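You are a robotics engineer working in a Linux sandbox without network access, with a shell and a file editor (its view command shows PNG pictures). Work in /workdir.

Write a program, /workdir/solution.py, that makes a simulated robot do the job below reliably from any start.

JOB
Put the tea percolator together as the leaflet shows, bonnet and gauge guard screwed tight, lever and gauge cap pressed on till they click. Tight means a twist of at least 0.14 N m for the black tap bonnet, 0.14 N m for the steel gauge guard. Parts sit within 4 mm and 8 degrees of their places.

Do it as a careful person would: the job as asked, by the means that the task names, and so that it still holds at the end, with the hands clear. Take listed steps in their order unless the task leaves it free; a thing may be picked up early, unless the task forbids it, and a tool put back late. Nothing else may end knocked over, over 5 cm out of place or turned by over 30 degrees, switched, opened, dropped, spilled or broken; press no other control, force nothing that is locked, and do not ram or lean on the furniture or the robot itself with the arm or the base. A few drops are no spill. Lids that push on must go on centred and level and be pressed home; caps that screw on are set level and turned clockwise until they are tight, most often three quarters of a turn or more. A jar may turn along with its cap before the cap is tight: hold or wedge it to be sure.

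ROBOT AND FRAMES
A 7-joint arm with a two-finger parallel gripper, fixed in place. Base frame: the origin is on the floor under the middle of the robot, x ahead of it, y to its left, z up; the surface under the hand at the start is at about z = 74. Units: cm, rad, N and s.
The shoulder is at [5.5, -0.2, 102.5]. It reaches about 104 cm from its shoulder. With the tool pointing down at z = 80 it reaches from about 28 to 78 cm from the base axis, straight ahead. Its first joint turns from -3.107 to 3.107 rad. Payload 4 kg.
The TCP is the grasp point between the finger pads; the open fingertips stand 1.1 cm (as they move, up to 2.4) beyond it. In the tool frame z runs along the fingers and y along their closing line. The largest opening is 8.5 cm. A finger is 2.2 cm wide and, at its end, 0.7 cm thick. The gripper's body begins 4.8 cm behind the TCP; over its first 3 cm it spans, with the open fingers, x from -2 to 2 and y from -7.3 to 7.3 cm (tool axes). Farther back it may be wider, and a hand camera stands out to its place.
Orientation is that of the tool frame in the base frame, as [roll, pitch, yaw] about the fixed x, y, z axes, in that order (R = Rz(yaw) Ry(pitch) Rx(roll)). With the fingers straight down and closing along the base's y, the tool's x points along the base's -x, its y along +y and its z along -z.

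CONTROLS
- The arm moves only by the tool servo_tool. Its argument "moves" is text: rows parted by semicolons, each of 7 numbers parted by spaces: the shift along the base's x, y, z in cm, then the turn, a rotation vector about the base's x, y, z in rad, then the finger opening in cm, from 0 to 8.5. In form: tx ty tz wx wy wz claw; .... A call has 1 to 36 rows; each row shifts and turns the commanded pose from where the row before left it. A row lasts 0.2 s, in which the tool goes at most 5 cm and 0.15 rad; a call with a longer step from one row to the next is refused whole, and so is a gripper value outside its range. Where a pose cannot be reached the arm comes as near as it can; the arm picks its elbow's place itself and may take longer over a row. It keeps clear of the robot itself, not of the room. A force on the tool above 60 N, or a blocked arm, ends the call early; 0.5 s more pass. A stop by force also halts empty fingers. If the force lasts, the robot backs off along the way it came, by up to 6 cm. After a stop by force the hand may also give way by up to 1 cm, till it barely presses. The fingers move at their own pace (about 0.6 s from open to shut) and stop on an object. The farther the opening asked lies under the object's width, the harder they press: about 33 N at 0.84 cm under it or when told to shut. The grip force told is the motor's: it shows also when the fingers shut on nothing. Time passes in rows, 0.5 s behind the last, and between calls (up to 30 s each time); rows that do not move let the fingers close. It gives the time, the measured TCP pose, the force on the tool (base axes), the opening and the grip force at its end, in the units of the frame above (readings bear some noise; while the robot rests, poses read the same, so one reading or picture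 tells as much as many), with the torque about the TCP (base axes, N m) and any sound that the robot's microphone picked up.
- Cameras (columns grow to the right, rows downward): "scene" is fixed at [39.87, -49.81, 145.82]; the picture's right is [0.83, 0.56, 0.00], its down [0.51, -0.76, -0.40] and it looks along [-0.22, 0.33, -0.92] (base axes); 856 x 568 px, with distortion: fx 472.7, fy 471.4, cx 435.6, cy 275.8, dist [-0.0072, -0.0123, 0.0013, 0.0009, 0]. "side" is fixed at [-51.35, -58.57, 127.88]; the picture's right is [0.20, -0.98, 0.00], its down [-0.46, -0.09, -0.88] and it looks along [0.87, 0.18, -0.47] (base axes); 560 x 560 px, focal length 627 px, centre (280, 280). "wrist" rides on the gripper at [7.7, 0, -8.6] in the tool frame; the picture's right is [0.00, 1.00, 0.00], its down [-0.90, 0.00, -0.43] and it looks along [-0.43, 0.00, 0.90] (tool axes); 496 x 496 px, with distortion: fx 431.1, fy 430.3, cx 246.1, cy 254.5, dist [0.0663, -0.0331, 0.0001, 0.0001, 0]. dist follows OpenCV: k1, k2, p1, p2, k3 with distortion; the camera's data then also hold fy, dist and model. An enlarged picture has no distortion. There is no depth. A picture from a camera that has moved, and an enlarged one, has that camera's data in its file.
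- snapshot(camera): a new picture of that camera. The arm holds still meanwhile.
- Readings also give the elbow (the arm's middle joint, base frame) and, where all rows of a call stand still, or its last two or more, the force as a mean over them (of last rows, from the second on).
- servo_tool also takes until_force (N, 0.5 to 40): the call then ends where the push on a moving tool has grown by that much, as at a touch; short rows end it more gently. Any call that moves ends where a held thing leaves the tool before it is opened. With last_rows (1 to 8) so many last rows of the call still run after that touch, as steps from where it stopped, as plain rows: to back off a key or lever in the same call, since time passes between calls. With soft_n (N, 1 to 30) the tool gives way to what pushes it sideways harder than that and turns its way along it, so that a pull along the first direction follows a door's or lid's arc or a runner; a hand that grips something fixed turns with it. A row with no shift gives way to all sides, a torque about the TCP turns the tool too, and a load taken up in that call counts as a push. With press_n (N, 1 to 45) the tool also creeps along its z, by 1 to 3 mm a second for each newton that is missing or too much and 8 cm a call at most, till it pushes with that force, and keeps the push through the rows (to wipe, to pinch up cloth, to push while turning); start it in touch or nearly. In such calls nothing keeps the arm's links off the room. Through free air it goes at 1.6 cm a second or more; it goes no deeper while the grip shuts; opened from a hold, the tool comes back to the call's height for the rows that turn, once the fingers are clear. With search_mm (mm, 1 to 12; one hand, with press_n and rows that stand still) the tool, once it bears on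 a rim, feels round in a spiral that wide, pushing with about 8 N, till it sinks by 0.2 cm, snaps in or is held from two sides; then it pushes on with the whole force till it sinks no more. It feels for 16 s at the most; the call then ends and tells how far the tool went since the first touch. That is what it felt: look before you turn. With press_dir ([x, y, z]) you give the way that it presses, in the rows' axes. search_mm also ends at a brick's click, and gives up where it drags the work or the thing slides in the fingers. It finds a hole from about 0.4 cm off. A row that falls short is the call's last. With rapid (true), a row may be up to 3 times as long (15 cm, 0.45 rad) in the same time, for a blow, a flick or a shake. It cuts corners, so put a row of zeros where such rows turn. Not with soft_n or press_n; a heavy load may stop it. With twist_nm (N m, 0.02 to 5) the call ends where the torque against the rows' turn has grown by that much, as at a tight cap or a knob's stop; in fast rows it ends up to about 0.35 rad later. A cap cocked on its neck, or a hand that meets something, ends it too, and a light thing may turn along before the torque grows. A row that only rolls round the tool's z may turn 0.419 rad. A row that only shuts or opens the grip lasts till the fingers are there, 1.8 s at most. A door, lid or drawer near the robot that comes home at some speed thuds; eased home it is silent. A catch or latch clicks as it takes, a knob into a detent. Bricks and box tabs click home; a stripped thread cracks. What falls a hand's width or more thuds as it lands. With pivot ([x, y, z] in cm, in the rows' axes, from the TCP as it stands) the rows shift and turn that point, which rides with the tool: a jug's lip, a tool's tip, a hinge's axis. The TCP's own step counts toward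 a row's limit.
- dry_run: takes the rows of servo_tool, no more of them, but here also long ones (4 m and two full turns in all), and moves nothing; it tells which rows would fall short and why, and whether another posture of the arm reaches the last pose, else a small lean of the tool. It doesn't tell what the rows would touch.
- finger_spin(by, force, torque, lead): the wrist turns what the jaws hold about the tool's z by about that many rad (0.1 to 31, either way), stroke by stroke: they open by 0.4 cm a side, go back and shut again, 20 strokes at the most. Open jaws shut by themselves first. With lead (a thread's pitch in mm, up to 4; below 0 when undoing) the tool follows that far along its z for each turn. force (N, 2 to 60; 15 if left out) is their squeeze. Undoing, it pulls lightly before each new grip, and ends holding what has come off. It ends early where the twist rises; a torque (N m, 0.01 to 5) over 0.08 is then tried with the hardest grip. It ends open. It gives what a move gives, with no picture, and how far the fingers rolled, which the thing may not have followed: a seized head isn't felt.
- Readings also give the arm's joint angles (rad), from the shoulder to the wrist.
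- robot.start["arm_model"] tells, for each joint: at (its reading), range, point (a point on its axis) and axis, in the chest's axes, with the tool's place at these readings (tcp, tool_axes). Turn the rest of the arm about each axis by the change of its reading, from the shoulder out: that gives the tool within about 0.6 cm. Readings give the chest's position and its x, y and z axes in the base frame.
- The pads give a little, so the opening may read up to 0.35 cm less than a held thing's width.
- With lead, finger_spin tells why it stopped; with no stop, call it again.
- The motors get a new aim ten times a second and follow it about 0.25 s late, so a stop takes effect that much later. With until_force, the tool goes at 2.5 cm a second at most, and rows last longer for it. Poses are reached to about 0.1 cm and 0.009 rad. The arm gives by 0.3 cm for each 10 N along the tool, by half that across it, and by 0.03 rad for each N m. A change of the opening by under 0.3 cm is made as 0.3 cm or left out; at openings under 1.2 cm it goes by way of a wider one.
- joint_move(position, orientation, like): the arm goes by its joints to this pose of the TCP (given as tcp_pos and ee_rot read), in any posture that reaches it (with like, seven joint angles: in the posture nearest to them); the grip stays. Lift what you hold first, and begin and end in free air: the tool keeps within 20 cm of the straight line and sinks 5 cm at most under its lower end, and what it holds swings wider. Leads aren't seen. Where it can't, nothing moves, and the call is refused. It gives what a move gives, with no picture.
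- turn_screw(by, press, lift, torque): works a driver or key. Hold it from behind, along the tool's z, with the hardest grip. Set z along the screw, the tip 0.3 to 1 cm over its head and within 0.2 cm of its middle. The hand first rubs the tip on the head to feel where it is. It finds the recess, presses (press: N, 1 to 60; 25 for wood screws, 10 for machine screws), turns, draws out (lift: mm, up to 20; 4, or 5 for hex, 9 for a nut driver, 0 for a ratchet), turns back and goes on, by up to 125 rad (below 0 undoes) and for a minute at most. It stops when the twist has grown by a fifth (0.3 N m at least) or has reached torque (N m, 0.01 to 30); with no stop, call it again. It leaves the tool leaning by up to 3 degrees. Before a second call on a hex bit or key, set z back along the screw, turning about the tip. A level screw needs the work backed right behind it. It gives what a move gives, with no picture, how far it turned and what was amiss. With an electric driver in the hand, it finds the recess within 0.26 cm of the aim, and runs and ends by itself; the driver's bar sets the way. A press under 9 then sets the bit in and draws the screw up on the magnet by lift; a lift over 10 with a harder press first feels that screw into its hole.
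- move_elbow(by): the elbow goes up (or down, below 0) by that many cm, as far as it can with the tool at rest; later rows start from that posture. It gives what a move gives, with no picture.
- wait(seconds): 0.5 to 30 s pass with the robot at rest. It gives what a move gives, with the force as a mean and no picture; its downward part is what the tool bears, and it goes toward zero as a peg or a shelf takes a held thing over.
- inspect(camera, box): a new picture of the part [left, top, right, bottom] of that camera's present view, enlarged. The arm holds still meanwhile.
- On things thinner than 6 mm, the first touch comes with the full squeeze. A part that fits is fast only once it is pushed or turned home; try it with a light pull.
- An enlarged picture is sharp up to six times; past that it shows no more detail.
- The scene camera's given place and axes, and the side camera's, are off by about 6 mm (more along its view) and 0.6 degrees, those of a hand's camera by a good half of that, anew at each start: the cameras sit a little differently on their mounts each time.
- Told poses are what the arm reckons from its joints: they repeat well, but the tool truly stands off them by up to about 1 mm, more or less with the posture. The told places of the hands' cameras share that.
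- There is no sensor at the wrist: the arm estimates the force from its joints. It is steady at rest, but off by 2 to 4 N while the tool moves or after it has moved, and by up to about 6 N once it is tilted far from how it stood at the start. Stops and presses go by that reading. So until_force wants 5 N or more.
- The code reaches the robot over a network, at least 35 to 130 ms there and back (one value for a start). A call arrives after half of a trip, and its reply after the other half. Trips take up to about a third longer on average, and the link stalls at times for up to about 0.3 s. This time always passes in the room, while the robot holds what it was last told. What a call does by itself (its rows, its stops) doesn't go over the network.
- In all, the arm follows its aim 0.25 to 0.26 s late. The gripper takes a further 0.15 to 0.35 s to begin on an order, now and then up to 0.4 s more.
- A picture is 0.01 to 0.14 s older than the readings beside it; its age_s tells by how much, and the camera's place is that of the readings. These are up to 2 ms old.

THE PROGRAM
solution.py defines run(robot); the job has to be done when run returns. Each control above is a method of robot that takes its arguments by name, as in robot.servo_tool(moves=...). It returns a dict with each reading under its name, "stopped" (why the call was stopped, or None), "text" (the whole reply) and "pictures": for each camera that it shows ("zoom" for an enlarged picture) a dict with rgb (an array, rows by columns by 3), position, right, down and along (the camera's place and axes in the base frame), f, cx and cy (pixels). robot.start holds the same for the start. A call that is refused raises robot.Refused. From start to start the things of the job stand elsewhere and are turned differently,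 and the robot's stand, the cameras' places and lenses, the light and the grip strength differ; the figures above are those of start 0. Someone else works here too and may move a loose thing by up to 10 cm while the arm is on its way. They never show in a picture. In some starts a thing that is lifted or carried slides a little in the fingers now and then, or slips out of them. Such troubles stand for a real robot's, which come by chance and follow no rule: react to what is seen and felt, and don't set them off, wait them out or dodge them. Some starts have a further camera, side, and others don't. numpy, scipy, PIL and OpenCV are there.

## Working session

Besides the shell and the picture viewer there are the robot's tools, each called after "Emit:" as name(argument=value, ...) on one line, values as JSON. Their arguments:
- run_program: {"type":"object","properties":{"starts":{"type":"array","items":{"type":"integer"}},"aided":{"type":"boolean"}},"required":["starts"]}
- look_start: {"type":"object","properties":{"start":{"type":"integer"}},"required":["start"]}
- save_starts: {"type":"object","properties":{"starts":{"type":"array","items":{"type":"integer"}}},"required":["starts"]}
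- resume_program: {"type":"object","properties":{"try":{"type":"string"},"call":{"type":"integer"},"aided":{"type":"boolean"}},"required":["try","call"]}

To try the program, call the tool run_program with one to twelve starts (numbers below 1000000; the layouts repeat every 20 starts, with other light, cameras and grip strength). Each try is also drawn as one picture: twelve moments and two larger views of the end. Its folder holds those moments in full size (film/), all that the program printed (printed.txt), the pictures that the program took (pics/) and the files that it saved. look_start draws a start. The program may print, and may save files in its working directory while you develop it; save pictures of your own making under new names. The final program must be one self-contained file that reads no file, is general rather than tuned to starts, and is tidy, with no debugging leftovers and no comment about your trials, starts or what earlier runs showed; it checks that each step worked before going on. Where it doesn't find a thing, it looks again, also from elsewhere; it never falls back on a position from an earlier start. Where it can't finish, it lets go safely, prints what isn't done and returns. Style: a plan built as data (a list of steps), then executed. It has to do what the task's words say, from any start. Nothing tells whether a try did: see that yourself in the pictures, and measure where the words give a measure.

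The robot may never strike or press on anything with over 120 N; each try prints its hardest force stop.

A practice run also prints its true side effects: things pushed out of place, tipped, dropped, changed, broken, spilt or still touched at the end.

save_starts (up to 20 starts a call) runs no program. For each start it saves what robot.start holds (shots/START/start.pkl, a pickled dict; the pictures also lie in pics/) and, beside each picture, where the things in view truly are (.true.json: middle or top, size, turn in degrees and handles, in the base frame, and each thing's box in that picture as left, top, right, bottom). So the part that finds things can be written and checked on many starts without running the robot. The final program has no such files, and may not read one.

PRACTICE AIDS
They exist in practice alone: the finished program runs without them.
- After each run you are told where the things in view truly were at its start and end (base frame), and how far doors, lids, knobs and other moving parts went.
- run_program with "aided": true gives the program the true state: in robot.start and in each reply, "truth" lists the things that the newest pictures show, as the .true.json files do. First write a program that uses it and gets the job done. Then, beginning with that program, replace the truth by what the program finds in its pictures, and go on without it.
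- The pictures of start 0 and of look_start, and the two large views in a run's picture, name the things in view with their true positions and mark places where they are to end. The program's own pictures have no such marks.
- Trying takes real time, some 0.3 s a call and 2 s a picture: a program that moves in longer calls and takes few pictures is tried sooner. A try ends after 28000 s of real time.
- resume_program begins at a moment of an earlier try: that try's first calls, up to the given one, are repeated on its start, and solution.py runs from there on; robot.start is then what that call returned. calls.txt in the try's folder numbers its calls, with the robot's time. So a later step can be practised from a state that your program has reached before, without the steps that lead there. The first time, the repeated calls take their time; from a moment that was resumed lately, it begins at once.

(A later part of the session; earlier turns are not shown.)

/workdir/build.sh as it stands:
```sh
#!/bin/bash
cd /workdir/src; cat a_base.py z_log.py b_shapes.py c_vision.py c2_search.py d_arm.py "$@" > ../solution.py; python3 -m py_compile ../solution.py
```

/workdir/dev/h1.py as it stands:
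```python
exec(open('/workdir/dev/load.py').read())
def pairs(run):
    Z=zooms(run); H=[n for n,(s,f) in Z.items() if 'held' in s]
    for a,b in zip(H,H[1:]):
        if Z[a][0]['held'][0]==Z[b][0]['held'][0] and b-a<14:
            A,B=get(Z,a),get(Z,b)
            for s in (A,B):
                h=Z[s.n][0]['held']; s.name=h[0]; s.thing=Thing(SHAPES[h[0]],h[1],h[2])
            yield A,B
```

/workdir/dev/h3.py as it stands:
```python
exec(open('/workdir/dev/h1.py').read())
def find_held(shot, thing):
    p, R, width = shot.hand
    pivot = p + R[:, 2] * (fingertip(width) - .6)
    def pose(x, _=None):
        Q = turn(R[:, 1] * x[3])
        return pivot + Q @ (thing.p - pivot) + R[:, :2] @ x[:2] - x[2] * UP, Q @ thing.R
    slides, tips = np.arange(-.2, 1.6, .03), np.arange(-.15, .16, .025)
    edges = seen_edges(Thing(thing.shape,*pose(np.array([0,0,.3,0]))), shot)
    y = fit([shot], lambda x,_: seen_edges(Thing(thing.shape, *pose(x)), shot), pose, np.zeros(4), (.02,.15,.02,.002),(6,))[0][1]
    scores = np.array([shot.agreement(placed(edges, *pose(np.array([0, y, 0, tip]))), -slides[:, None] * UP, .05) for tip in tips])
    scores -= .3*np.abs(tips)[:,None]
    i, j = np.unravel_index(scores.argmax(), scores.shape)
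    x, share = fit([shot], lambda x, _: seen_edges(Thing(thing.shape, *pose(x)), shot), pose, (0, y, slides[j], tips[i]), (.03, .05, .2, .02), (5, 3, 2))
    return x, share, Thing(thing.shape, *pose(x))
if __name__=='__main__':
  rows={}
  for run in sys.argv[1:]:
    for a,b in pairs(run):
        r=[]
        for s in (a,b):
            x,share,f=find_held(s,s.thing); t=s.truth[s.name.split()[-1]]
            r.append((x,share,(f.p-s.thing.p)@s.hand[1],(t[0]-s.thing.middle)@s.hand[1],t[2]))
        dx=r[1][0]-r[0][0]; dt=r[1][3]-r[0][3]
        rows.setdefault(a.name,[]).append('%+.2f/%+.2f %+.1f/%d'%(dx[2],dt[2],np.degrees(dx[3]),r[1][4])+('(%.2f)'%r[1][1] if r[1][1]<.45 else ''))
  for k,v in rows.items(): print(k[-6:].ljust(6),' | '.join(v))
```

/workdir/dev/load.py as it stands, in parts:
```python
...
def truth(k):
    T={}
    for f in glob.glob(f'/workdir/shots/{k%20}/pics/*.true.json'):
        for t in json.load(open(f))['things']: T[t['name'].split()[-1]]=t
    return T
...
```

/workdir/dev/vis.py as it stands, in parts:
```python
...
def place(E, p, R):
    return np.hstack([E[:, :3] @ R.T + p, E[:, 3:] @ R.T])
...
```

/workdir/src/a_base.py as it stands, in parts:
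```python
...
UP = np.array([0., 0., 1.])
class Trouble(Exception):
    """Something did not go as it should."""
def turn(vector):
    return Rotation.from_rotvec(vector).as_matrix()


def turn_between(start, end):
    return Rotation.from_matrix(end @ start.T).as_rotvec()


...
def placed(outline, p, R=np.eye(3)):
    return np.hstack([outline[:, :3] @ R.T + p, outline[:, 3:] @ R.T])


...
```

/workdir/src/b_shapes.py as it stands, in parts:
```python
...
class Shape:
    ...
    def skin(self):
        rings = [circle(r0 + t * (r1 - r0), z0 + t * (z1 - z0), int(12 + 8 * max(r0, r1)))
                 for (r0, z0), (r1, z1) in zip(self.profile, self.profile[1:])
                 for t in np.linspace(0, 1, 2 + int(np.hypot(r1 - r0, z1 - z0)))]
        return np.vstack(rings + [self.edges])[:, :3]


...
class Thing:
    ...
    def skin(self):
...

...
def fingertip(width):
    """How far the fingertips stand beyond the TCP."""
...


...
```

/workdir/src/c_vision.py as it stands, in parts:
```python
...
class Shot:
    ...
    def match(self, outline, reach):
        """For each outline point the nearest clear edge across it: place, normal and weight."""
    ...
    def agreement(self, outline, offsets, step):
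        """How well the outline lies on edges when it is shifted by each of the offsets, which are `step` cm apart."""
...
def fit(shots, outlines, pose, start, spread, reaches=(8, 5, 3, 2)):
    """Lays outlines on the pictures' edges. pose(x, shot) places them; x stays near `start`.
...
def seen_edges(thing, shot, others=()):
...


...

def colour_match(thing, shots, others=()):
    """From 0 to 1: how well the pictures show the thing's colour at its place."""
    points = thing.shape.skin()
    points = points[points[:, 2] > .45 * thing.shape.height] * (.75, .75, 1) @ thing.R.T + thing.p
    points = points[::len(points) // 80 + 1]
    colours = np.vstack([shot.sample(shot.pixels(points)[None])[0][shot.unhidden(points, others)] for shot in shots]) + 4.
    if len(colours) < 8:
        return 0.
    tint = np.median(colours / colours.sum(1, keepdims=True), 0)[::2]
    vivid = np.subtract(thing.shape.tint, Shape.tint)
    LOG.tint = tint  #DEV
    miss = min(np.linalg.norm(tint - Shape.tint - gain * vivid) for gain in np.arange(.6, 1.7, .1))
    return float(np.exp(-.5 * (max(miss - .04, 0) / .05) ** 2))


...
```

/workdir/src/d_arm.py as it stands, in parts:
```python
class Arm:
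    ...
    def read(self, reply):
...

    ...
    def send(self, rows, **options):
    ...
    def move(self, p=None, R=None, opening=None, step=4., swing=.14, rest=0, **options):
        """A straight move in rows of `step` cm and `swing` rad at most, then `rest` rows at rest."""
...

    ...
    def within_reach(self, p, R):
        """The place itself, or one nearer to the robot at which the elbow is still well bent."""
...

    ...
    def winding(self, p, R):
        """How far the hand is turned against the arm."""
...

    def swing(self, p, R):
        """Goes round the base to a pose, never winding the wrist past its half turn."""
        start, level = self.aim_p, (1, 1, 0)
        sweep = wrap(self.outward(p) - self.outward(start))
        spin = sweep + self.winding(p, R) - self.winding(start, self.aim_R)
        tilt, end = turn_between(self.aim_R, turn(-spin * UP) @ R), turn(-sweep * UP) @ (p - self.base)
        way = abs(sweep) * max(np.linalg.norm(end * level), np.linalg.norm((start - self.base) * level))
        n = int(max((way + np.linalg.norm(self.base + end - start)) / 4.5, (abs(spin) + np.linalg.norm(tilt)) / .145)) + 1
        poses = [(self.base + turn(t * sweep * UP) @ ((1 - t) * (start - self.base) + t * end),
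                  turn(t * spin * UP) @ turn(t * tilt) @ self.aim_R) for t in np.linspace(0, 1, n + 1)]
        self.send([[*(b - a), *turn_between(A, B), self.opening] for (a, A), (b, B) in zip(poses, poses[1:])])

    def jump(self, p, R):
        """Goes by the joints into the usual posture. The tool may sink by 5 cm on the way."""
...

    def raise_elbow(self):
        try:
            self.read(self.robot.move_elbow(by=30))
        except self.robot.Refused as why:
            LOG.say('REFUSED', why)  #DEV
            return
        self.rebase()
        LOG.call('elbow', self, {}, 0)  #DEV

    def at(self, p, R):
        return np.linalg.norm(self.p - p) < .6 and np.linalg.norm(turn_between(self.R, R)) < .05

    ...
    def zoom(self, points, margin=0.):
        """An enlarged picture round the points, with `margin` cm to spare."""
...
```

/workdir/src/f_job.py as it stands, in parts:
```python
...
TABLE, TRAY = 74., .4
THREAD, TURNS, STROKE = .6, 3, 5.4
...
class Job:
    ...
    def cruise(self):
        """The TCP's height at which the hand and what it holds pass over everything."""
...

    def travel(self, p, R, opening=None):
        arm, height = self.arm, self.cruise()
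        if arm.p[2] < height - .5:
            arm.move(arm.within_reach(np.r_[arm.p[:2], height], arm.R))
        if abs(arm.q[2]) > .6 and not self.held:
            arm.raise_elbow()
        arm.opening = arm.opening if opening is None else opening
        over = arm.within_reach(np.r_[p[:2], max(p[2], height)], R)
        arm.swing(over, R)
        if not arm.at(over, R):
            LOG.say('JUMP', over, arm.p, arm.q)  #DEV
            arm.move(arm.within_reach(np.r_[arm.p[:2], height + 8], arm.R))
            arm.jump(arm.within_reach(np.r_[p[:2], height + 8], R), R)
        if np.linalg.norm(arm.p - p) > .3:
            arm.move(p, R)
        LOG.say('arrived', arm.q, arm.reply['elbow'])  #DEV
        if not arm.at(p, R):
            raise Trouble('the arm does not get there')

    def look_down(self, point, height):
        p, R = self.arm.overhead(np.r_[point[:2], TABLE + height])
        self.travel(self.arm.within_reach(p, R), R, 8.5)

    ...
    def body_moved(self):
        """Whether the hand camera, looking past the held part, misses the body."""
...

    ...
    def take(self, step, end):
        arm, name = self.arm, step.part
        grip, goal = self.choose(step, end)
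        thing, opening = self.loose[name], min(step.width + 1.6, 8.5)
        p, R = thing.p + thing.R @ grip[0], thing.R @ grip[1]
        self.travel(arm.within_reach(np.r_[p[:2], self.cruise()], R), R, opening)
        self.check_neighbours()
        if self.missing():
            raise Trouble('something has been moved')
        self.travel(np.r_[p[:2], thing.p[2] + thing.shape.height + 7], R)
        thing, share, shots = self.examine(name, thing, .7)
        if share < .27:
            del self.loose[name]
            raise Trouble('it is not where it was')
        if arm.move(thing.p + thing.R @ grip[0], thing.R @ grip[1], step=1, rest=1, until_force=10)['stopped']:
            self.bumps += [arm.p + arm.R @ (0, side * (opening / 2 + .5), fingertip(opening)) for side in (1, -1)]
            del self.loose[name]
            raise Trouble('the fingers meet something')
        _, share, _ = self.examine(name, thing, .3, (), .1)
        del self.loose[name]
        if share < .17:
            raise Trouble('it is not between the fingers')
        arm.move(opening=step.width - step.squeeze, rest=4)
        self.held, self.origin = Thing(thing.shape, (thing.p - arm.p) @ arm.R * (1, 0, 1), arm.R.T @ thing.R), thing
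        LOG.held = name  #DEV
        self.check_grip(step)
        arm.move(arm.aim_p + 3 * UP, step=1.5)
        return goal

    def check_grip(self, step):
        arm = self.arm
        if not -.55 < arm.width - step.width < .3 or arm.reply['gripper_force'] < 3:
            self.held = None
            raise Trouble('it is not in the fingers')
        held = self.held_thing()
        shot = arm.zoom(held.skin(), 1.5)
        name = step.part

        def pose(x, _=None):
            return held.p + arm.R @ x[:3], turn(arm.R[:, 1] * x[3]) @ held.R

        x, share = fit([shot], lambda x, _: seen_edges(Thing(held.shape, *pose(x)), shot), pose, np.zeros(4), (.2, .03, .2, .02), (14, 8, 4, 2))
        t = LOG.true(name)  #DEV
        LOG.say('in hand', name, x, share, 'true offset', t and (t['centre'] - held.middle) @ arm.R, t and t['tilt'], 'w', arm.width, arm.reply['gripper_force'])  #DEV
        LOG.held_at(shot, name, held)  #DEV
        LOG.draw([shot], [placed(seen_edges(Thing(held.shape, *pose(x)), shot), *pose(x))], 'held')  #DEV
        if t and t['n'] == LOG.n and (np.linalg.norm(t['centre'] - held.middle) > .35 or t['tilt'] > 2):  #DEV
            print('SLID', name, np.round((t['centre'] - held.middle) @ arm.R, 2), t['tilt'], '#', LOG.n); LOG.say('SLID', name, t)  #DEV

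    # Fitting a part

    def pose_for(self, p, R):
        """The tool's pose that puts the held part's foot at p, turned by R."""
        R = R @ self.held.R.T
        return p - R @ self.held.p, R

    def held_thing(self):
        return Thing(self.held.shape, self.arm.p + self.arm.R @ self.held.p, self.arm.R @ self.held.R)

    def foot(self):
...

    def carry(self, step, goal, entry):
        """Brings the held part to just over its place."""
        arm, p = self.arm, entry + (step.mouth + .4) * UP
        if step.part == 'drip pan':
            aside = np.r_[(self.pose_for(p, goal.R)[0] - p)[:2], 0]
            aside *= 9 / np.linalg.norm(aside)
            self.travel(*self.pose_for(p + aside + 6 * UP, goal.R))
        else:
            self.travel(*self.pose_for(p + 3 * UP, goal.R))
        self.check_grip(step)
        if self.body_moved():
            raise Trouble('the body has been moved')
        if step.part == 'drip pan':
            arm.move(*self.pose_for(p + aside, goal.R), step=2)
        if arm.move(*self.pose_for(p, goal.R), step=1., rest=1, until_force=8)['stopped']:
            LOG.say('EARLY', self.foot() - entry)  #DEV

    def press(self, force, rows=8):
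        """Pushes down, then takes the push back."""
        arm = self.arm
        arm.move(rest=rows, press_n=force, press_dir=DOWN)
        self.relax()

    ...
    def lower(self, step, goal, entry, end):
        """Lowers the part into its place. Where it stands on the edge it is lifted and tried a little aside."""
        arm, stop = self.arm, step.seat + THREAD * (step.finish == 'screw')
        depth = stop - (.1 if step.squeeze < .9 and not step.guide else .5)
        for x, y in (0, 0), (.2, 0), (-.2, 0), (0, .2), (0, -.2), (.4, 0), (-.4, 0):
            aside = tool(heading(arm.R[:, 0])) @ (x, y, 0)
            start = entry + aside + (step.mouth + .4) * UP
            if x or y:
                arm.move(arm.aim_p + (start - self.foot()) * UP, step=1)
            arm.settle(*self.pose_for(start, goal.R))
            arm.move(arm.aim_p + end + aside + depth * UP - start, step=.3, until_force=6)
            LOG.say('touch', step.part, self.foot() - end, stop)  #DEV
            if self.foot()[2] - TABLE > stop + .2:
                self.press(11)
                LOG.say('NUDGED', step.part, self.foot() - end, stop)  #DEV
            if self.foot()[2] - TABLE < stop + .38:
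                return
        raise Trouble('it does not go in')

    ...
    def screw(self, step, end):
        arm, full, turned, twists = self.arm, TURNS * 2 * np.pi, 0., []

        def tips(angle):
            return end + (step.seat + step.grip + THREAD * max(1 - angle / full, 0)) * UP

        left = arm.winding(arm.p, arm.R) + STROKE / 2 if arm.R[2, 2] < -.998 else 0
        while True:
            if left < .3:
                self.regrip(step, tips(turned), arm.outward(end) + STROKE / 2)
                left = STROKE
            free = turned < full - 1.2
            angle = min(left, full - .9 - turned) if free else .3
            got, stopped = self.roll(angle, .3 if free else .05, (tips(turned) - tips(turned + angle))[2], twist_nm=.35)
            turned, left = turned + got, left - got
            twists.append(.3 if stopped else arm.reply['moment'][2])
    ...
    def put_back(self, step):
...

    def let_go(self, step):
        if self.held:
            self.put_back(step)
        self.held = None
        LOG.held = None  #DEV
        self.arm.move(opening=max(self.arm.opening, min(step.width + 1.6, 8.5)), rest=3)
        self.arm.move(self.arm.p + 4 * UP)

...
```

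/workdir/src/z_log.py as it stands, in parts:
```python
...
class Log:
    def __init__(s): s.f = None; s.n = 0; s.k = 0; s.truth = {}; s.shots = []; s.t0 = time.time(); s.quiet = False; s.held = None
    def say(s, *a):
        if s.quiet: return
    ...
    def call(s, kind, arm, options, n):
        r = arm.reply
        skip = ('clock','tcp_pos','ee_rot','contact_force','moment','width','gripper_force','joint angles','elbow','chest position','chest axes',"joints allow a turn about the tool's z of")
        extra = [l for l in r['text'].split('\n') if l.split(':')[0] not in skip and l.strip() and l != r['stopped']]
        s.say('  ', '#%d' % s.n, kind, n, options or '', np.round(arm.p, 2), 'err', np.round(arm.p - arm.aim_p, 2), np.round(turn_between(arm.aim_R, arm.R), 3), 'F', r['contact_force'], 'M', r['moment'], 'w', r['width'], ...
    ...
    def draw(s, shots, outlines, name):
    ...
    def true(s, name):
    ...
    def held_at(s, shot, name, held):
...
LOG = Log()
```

```bash
cd /workdir; python3 - <<'E'
import re,glob,collections
T=collections.defaultdict(list); S=collections.defaultdict(list); P=collections.defaultdict(list)
for f in sorted(glob.glob('runs/026_start*/log.txt')):
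    L=open(f).read().split('\n')
    for i,l in enumerate(L):
        m=re.match(r'touch (.*?) \[(.*?)\] (\S+)',l)
        if m: T[m[1]].append('%+.2f%s'%(float(m[2].split()[2])-float(m[3]),'' if 'stopped' in L[i-1] else 'n'))
        m=re.match(r'site (\S+) .*\] (\S+)$',l)
        if m: S[m[1]].append(float(m[2]))
        m=re.match(r'guide (.*?) \[.*\] (\S+) (\S+)$',l)
        if m: S['g '+m[1]].append(float(m[2]))
        m=re.match(r'pressed (.*?) \[(.*?)\] (.*)',l)
        if m: P[m[1]].append(m[2].split()[2]+m[3][:30])
for k,v in T.items(): print(k,' '.join(v[:16]))
for k,v in S.items(): print(k,sorted(v)[:4],sorted(v)[len(v)//2])
for k,v in P.items(): print(k,v)
E
grep -E "^(stroke|hard)" runs/026_start31/log.txt | cut -c1-110 | sed 's/  */ /g'; cat > dev/h4.py <<'E'
exec(open('/workdir/dev/h3.py').read().split("if __name__")[0])
rows={}
for run in sys.argv[1:]:
    for a,b in pairs(run):
        x,share,f=find_held(b,b.thing); t=b.truth[b.name.split()[-1]]
        rows.setdefault(a.name,[]).append('%+.2f/%+.2f %+.1f'%(x[2],(b.thing.middle-t[0])[2],np.degrees(x[3])))
for k,v in rows.items(): print(k[-6:].ljust(6),' | '.join(v))
E
python3 dev/h4.py $(ls runs | grep 026_)
```

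```text
drip pan +0.01 -0.01 -0.00 +0.46 +0.01 -0.01 +0.01 +0.00
valve cup -0.01n +0.00n -0.04n +0.00n +0.00n -0.04n -0.09n -0.04n
plunger -0.04 -0.03 -0.05 -0.05 -0.01 -0.09 +0.10 -0.04
bonnet +0.00 +0.02 +0.03 +0.04 -0.00 +0.02 -0.00 +0.04
lever +0.12 +0.13 +0.09 +0.26 +0.18 +0.15 +0.07 +0.14
seal -0.04 -0.05n -0.04 +0.11n -0.02n +0.36 -0.00 -0.02n
guard +0.03 +0.02 -0.05 -0.00 -0.03 -0.04 +0.24 +0.00
tube -0.02 +0.20 -0.01 -0.02 -0.02 -0.04 +0.12 -0.02
cap +0.11 +0.11 +0.12 +0.10 +0.01 +0.09 +0.13 +0.13
stem +0.46 +0.49 +0.46 +0.48 +0.47 +0.46 +1.24 -0.00 -0.01 +0.00 +1.01 +1.03 +1.00 +1.02 +1.00 +1.03
basket -0.06 -0.03 -0.03 -0.02 -0.06 -0.06 -0.05 -0.05
cover -0.01 +0.01 +0.02 +0.14 +0.01 +0.01 -0.05 +0.69 +0.69 +0.66 +0.68 +0.66 +1.89 +1.96 -0.01
lid +0.07 +0.01 -0.01 +0.05 -0.00 -0.02 +0.01 -0.00
tap [-0.09, -0.028, -0.023, -0.006] 0.258
g valve cup [0.758, 0.774, 0.806, 0.811] 0.897
g plunger [0.599, 0.63, 0.632, 0.636] 0.724
gauge [0.359, 0.371, 0.405, 0.436] 0.53
g guard [0.423, 0.433, 0.511, 0.512] 0.631
well [0.45, 0.545, 0.56, 0.565] 0.607
g stem [0.508, 0.534, 0.582, 0.624] 0.714
g body [0.61, 0.689, 0.72, 0.736] 0.794
lever ["14.027['heard: snap']", "14.['heard: snap']", "13.989['heard: snap']", "14.122['heard: snap']", "14.04['heard: snap']", "14.012['heard: snap']", "13.943['heard: snap']", "14.014['heard: snap']"]
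cap ["18.856['heard: snap']", "18.877['heard: snap']", "18.885['heard: snap']", "18.863['heard: snap']", "18.877['heard: snap']", "18.409['heard: snap']", "18.9['heard: snap']", "18.879['heard: snap']"]
stroke 2.188 False 0.348 0.573 0.09 20.2
stroke 5.4 False 1.208 0.353 0.07 25.4
stroke 5.401 False 2.067 0.133 0.03 25.8
stroke 4.964 False 2.857 -0.047 0.11 25.5
stroke 0.292 False 2.904 -0.047 0.0 25.4
stroke 0.295 False 2.951 -0.007 0.28 25.4
stroke 0.297 False 2.998 -0.017 0.19 26.1
stroke 0.025 True 3.002 -0.017 -0.04 25.2
stroke 0.01 True 3.004 -0.017 -0.03 25.9
stroke 0.009 True 3.005 -0.017 0.01 26.0
stroke 2.717 False 0.432 0.58 0.12 20.5
stroke 5.402 False 1.292 0.32 -0.02 25.9
stroke 5.399 False 2.152 0.14 -0.05 25.7
stroke 4.439 False 2.858 -0.02 0.07 26.0
stroke 0.293 False 2.905 -0.03 -0.01 26.1
stroke 0.296 False 2.952 -0.04 0.16 25.5
stroke 0.297 False 2.999 -0.04 0.03 26.1
stroke 0.292 False 3.046 -0.04 0.11 25.8
stroke 0.302 False 3.094 -0.05 0.18 25.8
stroke 0.297 False 3.141 -0.06 0.16 25.6
stroke 0.305 False 3.189 -0.08 0.15 25.7
hard 0.185 False [0.39, 0.07, 0.35] [-1.2 -0.2 25.8] [ 0.09 -0.071 15.26 ] 2.13
hard 0.19 False [-0.02, -0.51, 0.71] [-6.5 3.1 26.1] [ 0.06 -0.051 15.2 ] 2.24
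hard 0.216 False [-0.06, -0.16, 0.4] [-4.5 2.9 23.6] [ 0.02 -0.051 15.15 ] 2.24
hard 0.187 False [-0.05, -0.28, 0.56] [-5.9 2.4 24.7] [ 0.02 -0.091 15.04 ] 2.19
ip pan +0.07/+0.09 +0.9 | +0.09/+0.04 +0.2 | +0.07/+0.04 +0.7 | +0.09/+0.33 -4.5 | +0.10/-0.06 +0.7 | +0.14/-0.10 +0.3 | +0.09/+0.03 +1.4 | +0.11/-0.04 +0.3
ve cup -0.05/+0.02 -0.6 | -0.03/+0.02 +0.1 | -0.01/-0.04 -8.8 | -0.01/-0.01 +0.2 | +0.07/+0.01 -0.1 | -0.15/-0.00 -9.0 | -0.05/+0.07 +0.4 | +0.00/-0.02 -0.3
lunger -0.05/-0.02 +0.7 | +0.07/-0.03 +1.4 | -0.01/-0.10 +1.8 | -0.05/-0.02 +1.8 | +0.10/+0.01 +1.7 | +0.02/+0.01 +1.3 | +0.09/+0.13 -0.7 | -0.02/+0.03 -0.7
bonnet -0.10/-0.16 +0.4 | -0.09/-0.13 +0.7 | -0.07/-0.10 +0.3 | -0.08/-0.15 +0.6 | -0.05/-0.18 +0.4 | +0.01/-0.14 -0.4 | -0.14/-0.19 +0.6 | -0.06/-0.06 +0.7
lever  +0.00/-0.02 -0.0 | +0.08/+0.02 +0.5 | +0.01/-0.06 +1.1 | +0.09/+0.13 +0.7 | +0.25/+0.07 +0.7 | +0.11/-0.02 -0.7 | +0.03/-0.07 +0.1 | +0.05/-0.01 -0.2
seal   -0.07/-0.09 +0.0 | -0.01/-0.08 +1.4 | +0.23/-0.09 -0.5 | +0.03/-0.04 +0.1 | +0.03/+0.03 +4.1 | +0.10/-0.03 -0.4 | -0.11/-0.11 -0.5 | +0.00/+0.00 -0.4
guard  +0.13/-0.06 -0.1 | -0.02/-0.02 +0.2 | -0.01/-0.06 -0.1 | +0.00/-0.04 +0.4 | +0.01/-0.03 -0.1 | +0.03/-0.10 -0.2 | +0.19/+0.28 +0.4 | -0.00/-0.08 +0.0
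tube   +0.00/-0.03 -1.2 | -0.01/+0.04 -1.3 | +0.01/+0.03 -1.5 | -0.04/-0.05 -1.0 | +0.06/-0.00 -1.5 | +0.11/-0.01 -1.7 | +0.11/+0.09 -1.1 | -0.03/+0.04 -1.1
cap    -0.07/-0.03 -0.1 | -0.09/-0.02 +0.2 | -0.03/-0.04 -0.2 | -0.09/-0.03 +0.6 | -0.00/-0.04 -0.1 | -0.00/-0.00 -0.3 | -0.09/-0.02 +0.1 | -0.02/+0.02 -0.1
stem   +0.36/+0.41 -0.5 | -0.06/-0.00 -0.2 | -0.09/+0.03 -0.1 | -0.04/+0.02 -0.3 | +0.88/+1.05 -0.0 | +0.29/+0.31 -0.1 | -0.03/+0.02 -0.6 | +0.04/+0.05 -0.5 | -0.09/+0.03 -0.1 | -0.05/+0.05 -0.2
basket +0.10/+0.02 -0.8 | +0.08/-0.01 -0.8 | +0.13/+0.01 -0.8 | +0.07/+0.03 -0.3 | +0.17/-0.05 -0.6 | +0.17/-0.04 -1.3 | +0.03/-0.05 -0.6 | +0.09/-0.10 -0.6
cover  -0.02/+0.08 -1.2 | -0.04/-0.01 -3.4 | +0.03/+0.01 -3.0 | +0.08/+0.11 -3.6 | +0.02/+0.03 -3.2 | +0.05/+0.02 -2.5 | -0.11/+0.02 -2.3 | +0.72/+0.73 +0.6 | -0.15/-0.01 -3.1
lid    +0.01/+0.04 -0.5 | -0.05/+0.06 -0.2 | -0.04/+0.03 -0.3 | -0.04/+0.01 -0.2 | +0.01/-0.03 -0.5 | +0.01/-0.02 -0.6 | -0.10/-0.00 -0.0 | -0.05/+0.01 -0.2
```

```bash
cd /workdir/src; cp f_job.py ../dev/f_job_v2.py; python3 - <<'E'
s=open('c_vision.py').read()
s=s.replace('''def colour_match(''','''def find_held(shot, thing):
    """The pose of a thing between the fingers, where it may have slid down and, if it is large, tipped."""
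    p, R, width = shot.hand
    pivot = p + R[:, 2] * (fingertip(width) - .6)
    large = max(thing.shape.height, 2 * thing.shape.radius) > 8

    def pose(x, _=None):
        Q = turn(R[:, 1] * x[3])
        return pivot + Q @ (thing.p - pivot) + R[:, :2] @ x[:2] - x[2] * UP, Q @ thing.R

    def edges(x, _=None):
        return seen_edges(Thing(thing.shape, *pose(x)), shot)

    slides, tips = np.arange(-.6, 1.8, .03), np.arange(-.2, .21, .025) if large else np.zeros(1)
    aside, outline = fit([shot], edges, pose, np.zeros(4), (.02, .15, .02, .002), (6,))[0][1], edges(np.array([0, 0, .3, 0]))
    if len(outline) < 8:
        return thing, 0.
    scores = np.array([shot.agreement(placed(outline, *pose(np.array([0, aside, 0, tip]))), -np.outer(slides, UP), .05)
                       - .3 * abs(tip) for tip in tips])
    i, j = np.unravel_index(scores.argmax(), scores.shape)
    x, share = fit([shot], edges, pose, (0, aside, slides[j], tips[i]), (.03, .05, .2, .02 if large else 1e-4), (5, 3, 2))
    return Thing(thing.shape, *pose(x * (1, 0, 1, 1))), share


def colour_match(''',1)
open('c_vision.py','w').write(s)

s=open('d_arm.py').read()
a=s.index('    def raise_elbow'); b=s.index('    def at(self')
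s=s[:a]+s[b:]
s=s.replace("        self.send([[*(b - a), *turn_between(A, B), self.opening] for (a, A), (b, B) in zip(poses, poses[1:])])","        return self.send([[*(b - a), *turn_between(A, B), self.opening] for (a, A), (b, B) in zip(poses, poses[1:])])")
open('d_arm.py','w').write(s)

s=open('f_job.py').read()
a=s.index('    def travel('); b=s.index('    def look_down')
s=s[:a]+'''    def unhindered(self, reply):
        if reply['stopped']:
            raise Trouble('the arm is stopped on its way')

    def travel(self, p, R, opening=None):
        """Goes up, round the base and down again."""
        arm, height = self.arm, self.cruise()
        if arm.p[2] < height - .5:
            self.unhindered(arm.move(arm.within_reach(np.r_[arm.p[:2], height], arm.R)))
        arm.opening = arm.opening if opening is None else opening
        over = arm.within_reach(np.r_[p[:2], max(p[2], height)], R)
        self.unhindered(arm.swing(over, R))
        if not arm.at(over, R):
            LOG.say('JUMP', over, arm.p, arm.q)  #DEV
            self.unhindered(arm.move(arm.within_reach(np.r_[arm.p[:2], height + 8], arm.R)))
            arm.jump(arm.within_reach(np.r_[p[:2], height + 8], R), R)
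        if np.linalg.norm(arm.p - p) > .3:
            self.unhindered(arm.move(p, R))
        if not arm.at(p, R):
            raise Trouble('the arm does not get there')

'''+s[b:]
a=s.index('    def check_grip('); b=s.index('    # Fitting a part')
s=s[:a]+'''    def holding(self, step):
        return -.55 < self.arm.width - step.width < .3 and self.arm.reply['gripper_force'] > 3

    def check_grip(self, step):
        """Makes sure that the part is still held, and follows it if it has slid in the fingers."""
        if not self.holding(step):
            raise Trouble('it is not in the fingers')
        arm, held = self.arm, self.held_thing()
        shot = arm.zoom(held.skin(), 1.5)
        found, share = find_held(shot, held)
        t = LOG.true(step.part)  #DEV
        LOG.say('in hand', step.part, (found.p - held.p) @ arm.R, np.degrees(turn_between(held.R, found.R)) @ arm.R[:, 1], share, 'true offset', t and (t['centre'] - held.middle) @ arm.R, t and t['tilt'], 'w', arm.width, arm.reply['gripper_force'])  #DEV
        LOG.held_at(shot, step.part, held)  #DEV
        LOG.draw([shot], [placed(seen_edges(found, shot), found.p, found.R)], 'held')  #DEV
        if share > .3 and np.linalg.norm(found.p - held.p) > .25:
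            print('SLID', step.part, np.round((found.middle - held.middle) @ arm.R, 2), t and np.round((t['centre'] - held.middle) @ arm.R, 2), t and t['tilt'], '#', LOG.n)  #DEV
            self.held = Thing(held.shape, (found.p - arm.p) @ arm.R, arm.R.T @ found.R)

'''+s[b:]
s=s.replace('''        self.check_grip(step)
        arm.move(arm.aim_p + 3 * UP, step=1.5)
''','''        if not self.holding(step):
            raise Trouble('it is not in the fingers')
        self.unhindered(arm.move(arm.aim_p + 3 * UP, step=1.5))
''')
a=s.index('    def carry('); b=s.index('    def press(')
s=s[:a]+'''    def carry(self, step, goal, entry):
        """Brings the held part to just over its place. The pan comes in from the side, under the tap."""
        arm, p, aside = self.arm, entry + (step.mouth + .4) * UP, np.zeros(3)
        if step.part == 'drip pan':
            aside = np.r_[(self.pose_for(p, goal.R)[0] - p)[:2], 0]
            aside *= 9 / np.linalg.norm(aside)
        over, R = self.pose_for(p + aside + (6 if aside.any() else 3.5) * UP, goal.R)
        self.travel(arm.within_reach(np.r_[over[:2], max(over[2], self.cruise())], R), R)
        if self.body_moved():
            raise Trouble('the body has been moved')
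        self.unhindered(arm.move(over, R))
        self.check_grip(step)
        if aside.any():
            arm.move(*self.pose_for(p + aside, goal.R), step=1, until_force=8)
        if arm.move(*self.pose_for(p, goal.R), step=1., rest=1, until_force=8)['stopped']:
            LOG.say('EARLY', self.foot() - entry)  #DEV

'''+s[b:]
s=s.replace('''            if self.foot()[2] - TABLE > stop + .2:
                self.press(11)
''','''            if self.foot()[2] - TABLE > stop + .2:
                self.check_grip(step)
            if self.foot()[2] - TABLE > stop + .2:
                self.press(11)
''')
s=s.replace('''        left = arm.winding(arm.p, arm.R) + STROKE / 2 if arm.R[2, 2] < -.998 else 0
''','''        square = arm.R[2, 2] < -.998 and arm.p[2] - fingertip(step.width) - tips(0)[2] < .2
        left = arm.winding(arm.p, arm.R) + STROKE / 2 if square else 0
''')
s=s.replace('''        if self.held:
            self.put_back(step)
        self.held = None
''','''        self.arm.move(rest=3)
        if self.held and self.holding(step):
            self.put_back(step)
        elif self.held:
            print('DROPPED', step.part, np.round(self.arm.p, 1), self.arm.heard, LOG.last_stop, '#', LOG.n)  #DEV
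        self.held = None
''')
open('f_job.py','w').write(s)
s=open('z_log.py').read()
s=s.replace("        r = arm.reply\n","        r = arm.reply\n        if r['stopped']: s.last_stop = r['stopped'][:200]\n").replace("s.held = None\n","s.held = None; s.last_stop = ''\n",1)
open('z_log.py','w').write(s)
E
cd ..; ./build.sh f_job.py; grep -h -B12 "^site tap .* -0\.[0-9]*$" runs/026_start*/log.txt | grep -E "^(STEP|site)" | cut -c1-120 | head; grep -h -A14 "^STEP bonnet" runs/026_start3[0-3]/log.txt | grep -E "^(site|bias)" | cut -c1-200
```

```text
STEP bonnet 0 real 208.103
site tap [ 26.569 -20.865  86.211] [0.    0.058 0.   ] 0.162
site tap [ 26.54  -20.807  86.211] [-0.029  0.116  0.   ] -0.09
STEP bonnet 0 real 207.234
site tap [29.431 -0.378 86.203] [-0.145 -0.029  0.   ] 0.085
site tap [29.431 -0.378 86.203] [-0.145 -0.029  0.   ] -0.028
STEP bonnet 0 real 216.25
site tap [31.781 -0.831 86.206] [-0.145  0.     0.   ] 0.066
site tap [31.81  -0.831 86.206] [-0.116  0.     0.   ] -0.023
STEP bonnet 0 real 212.155
site tap [ 30.041 -17.355  86.207] [-0.145  0.029  0.   ] 0.117
site tap [ 30.099 -17.326  86.207] [-0.087  0.058  0.   ] 0.009
bias bonnet [ 0.031  0.01  -0.   ] [-0.016  0.018  0.   ] mean [ 30.128 -17.426  85.   ] [ 30.07  -17.341  86.207] true [ 29.935 -17.235]
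site tap [ 26.569 -20.865  86.211] [0.    0.058 0.   ] 0.162
site tap [ 26.54  -20.807  86.211] [-0.029  0.116  0.   ] -0.09
bias bonnet [ 0.01  -0.031 -0.   ] [-0.024 -0.028  0.001] mean [ 26.619 -20.864  85.001] [ 26.554 -20.836  86.211] true [ 26.493 -20.793]
site tap [29.431 -0.378 86.203] [-0.145 -0.029  0.   ] 0.085
site tap [29.431 -0.378 86.203] [-0.145 -0.029  0.   ] -0.028
bias bonnet [0. 0. 0.] [-0.021 -0.008 -0.   ] mean [29.448 -0.436 84.998] [29.431 -0.378 86.203] true [29.263 -0.311]
site tap [ 27.901 -29.74   86.206] [0.029 0.116 0.   ] 0.072
site tap [ 27.843 -29.624  86.206] [-0.029  0.231  0.   ] 0.072
bias bonnet [ 0.024 -0.06  -0.   ] [-0.016 -0.045  0.002] mean [ 28.003 -29.738  84.994] [ 27.872 -29.682  86.206] true [ 27.784 -29.602]
```

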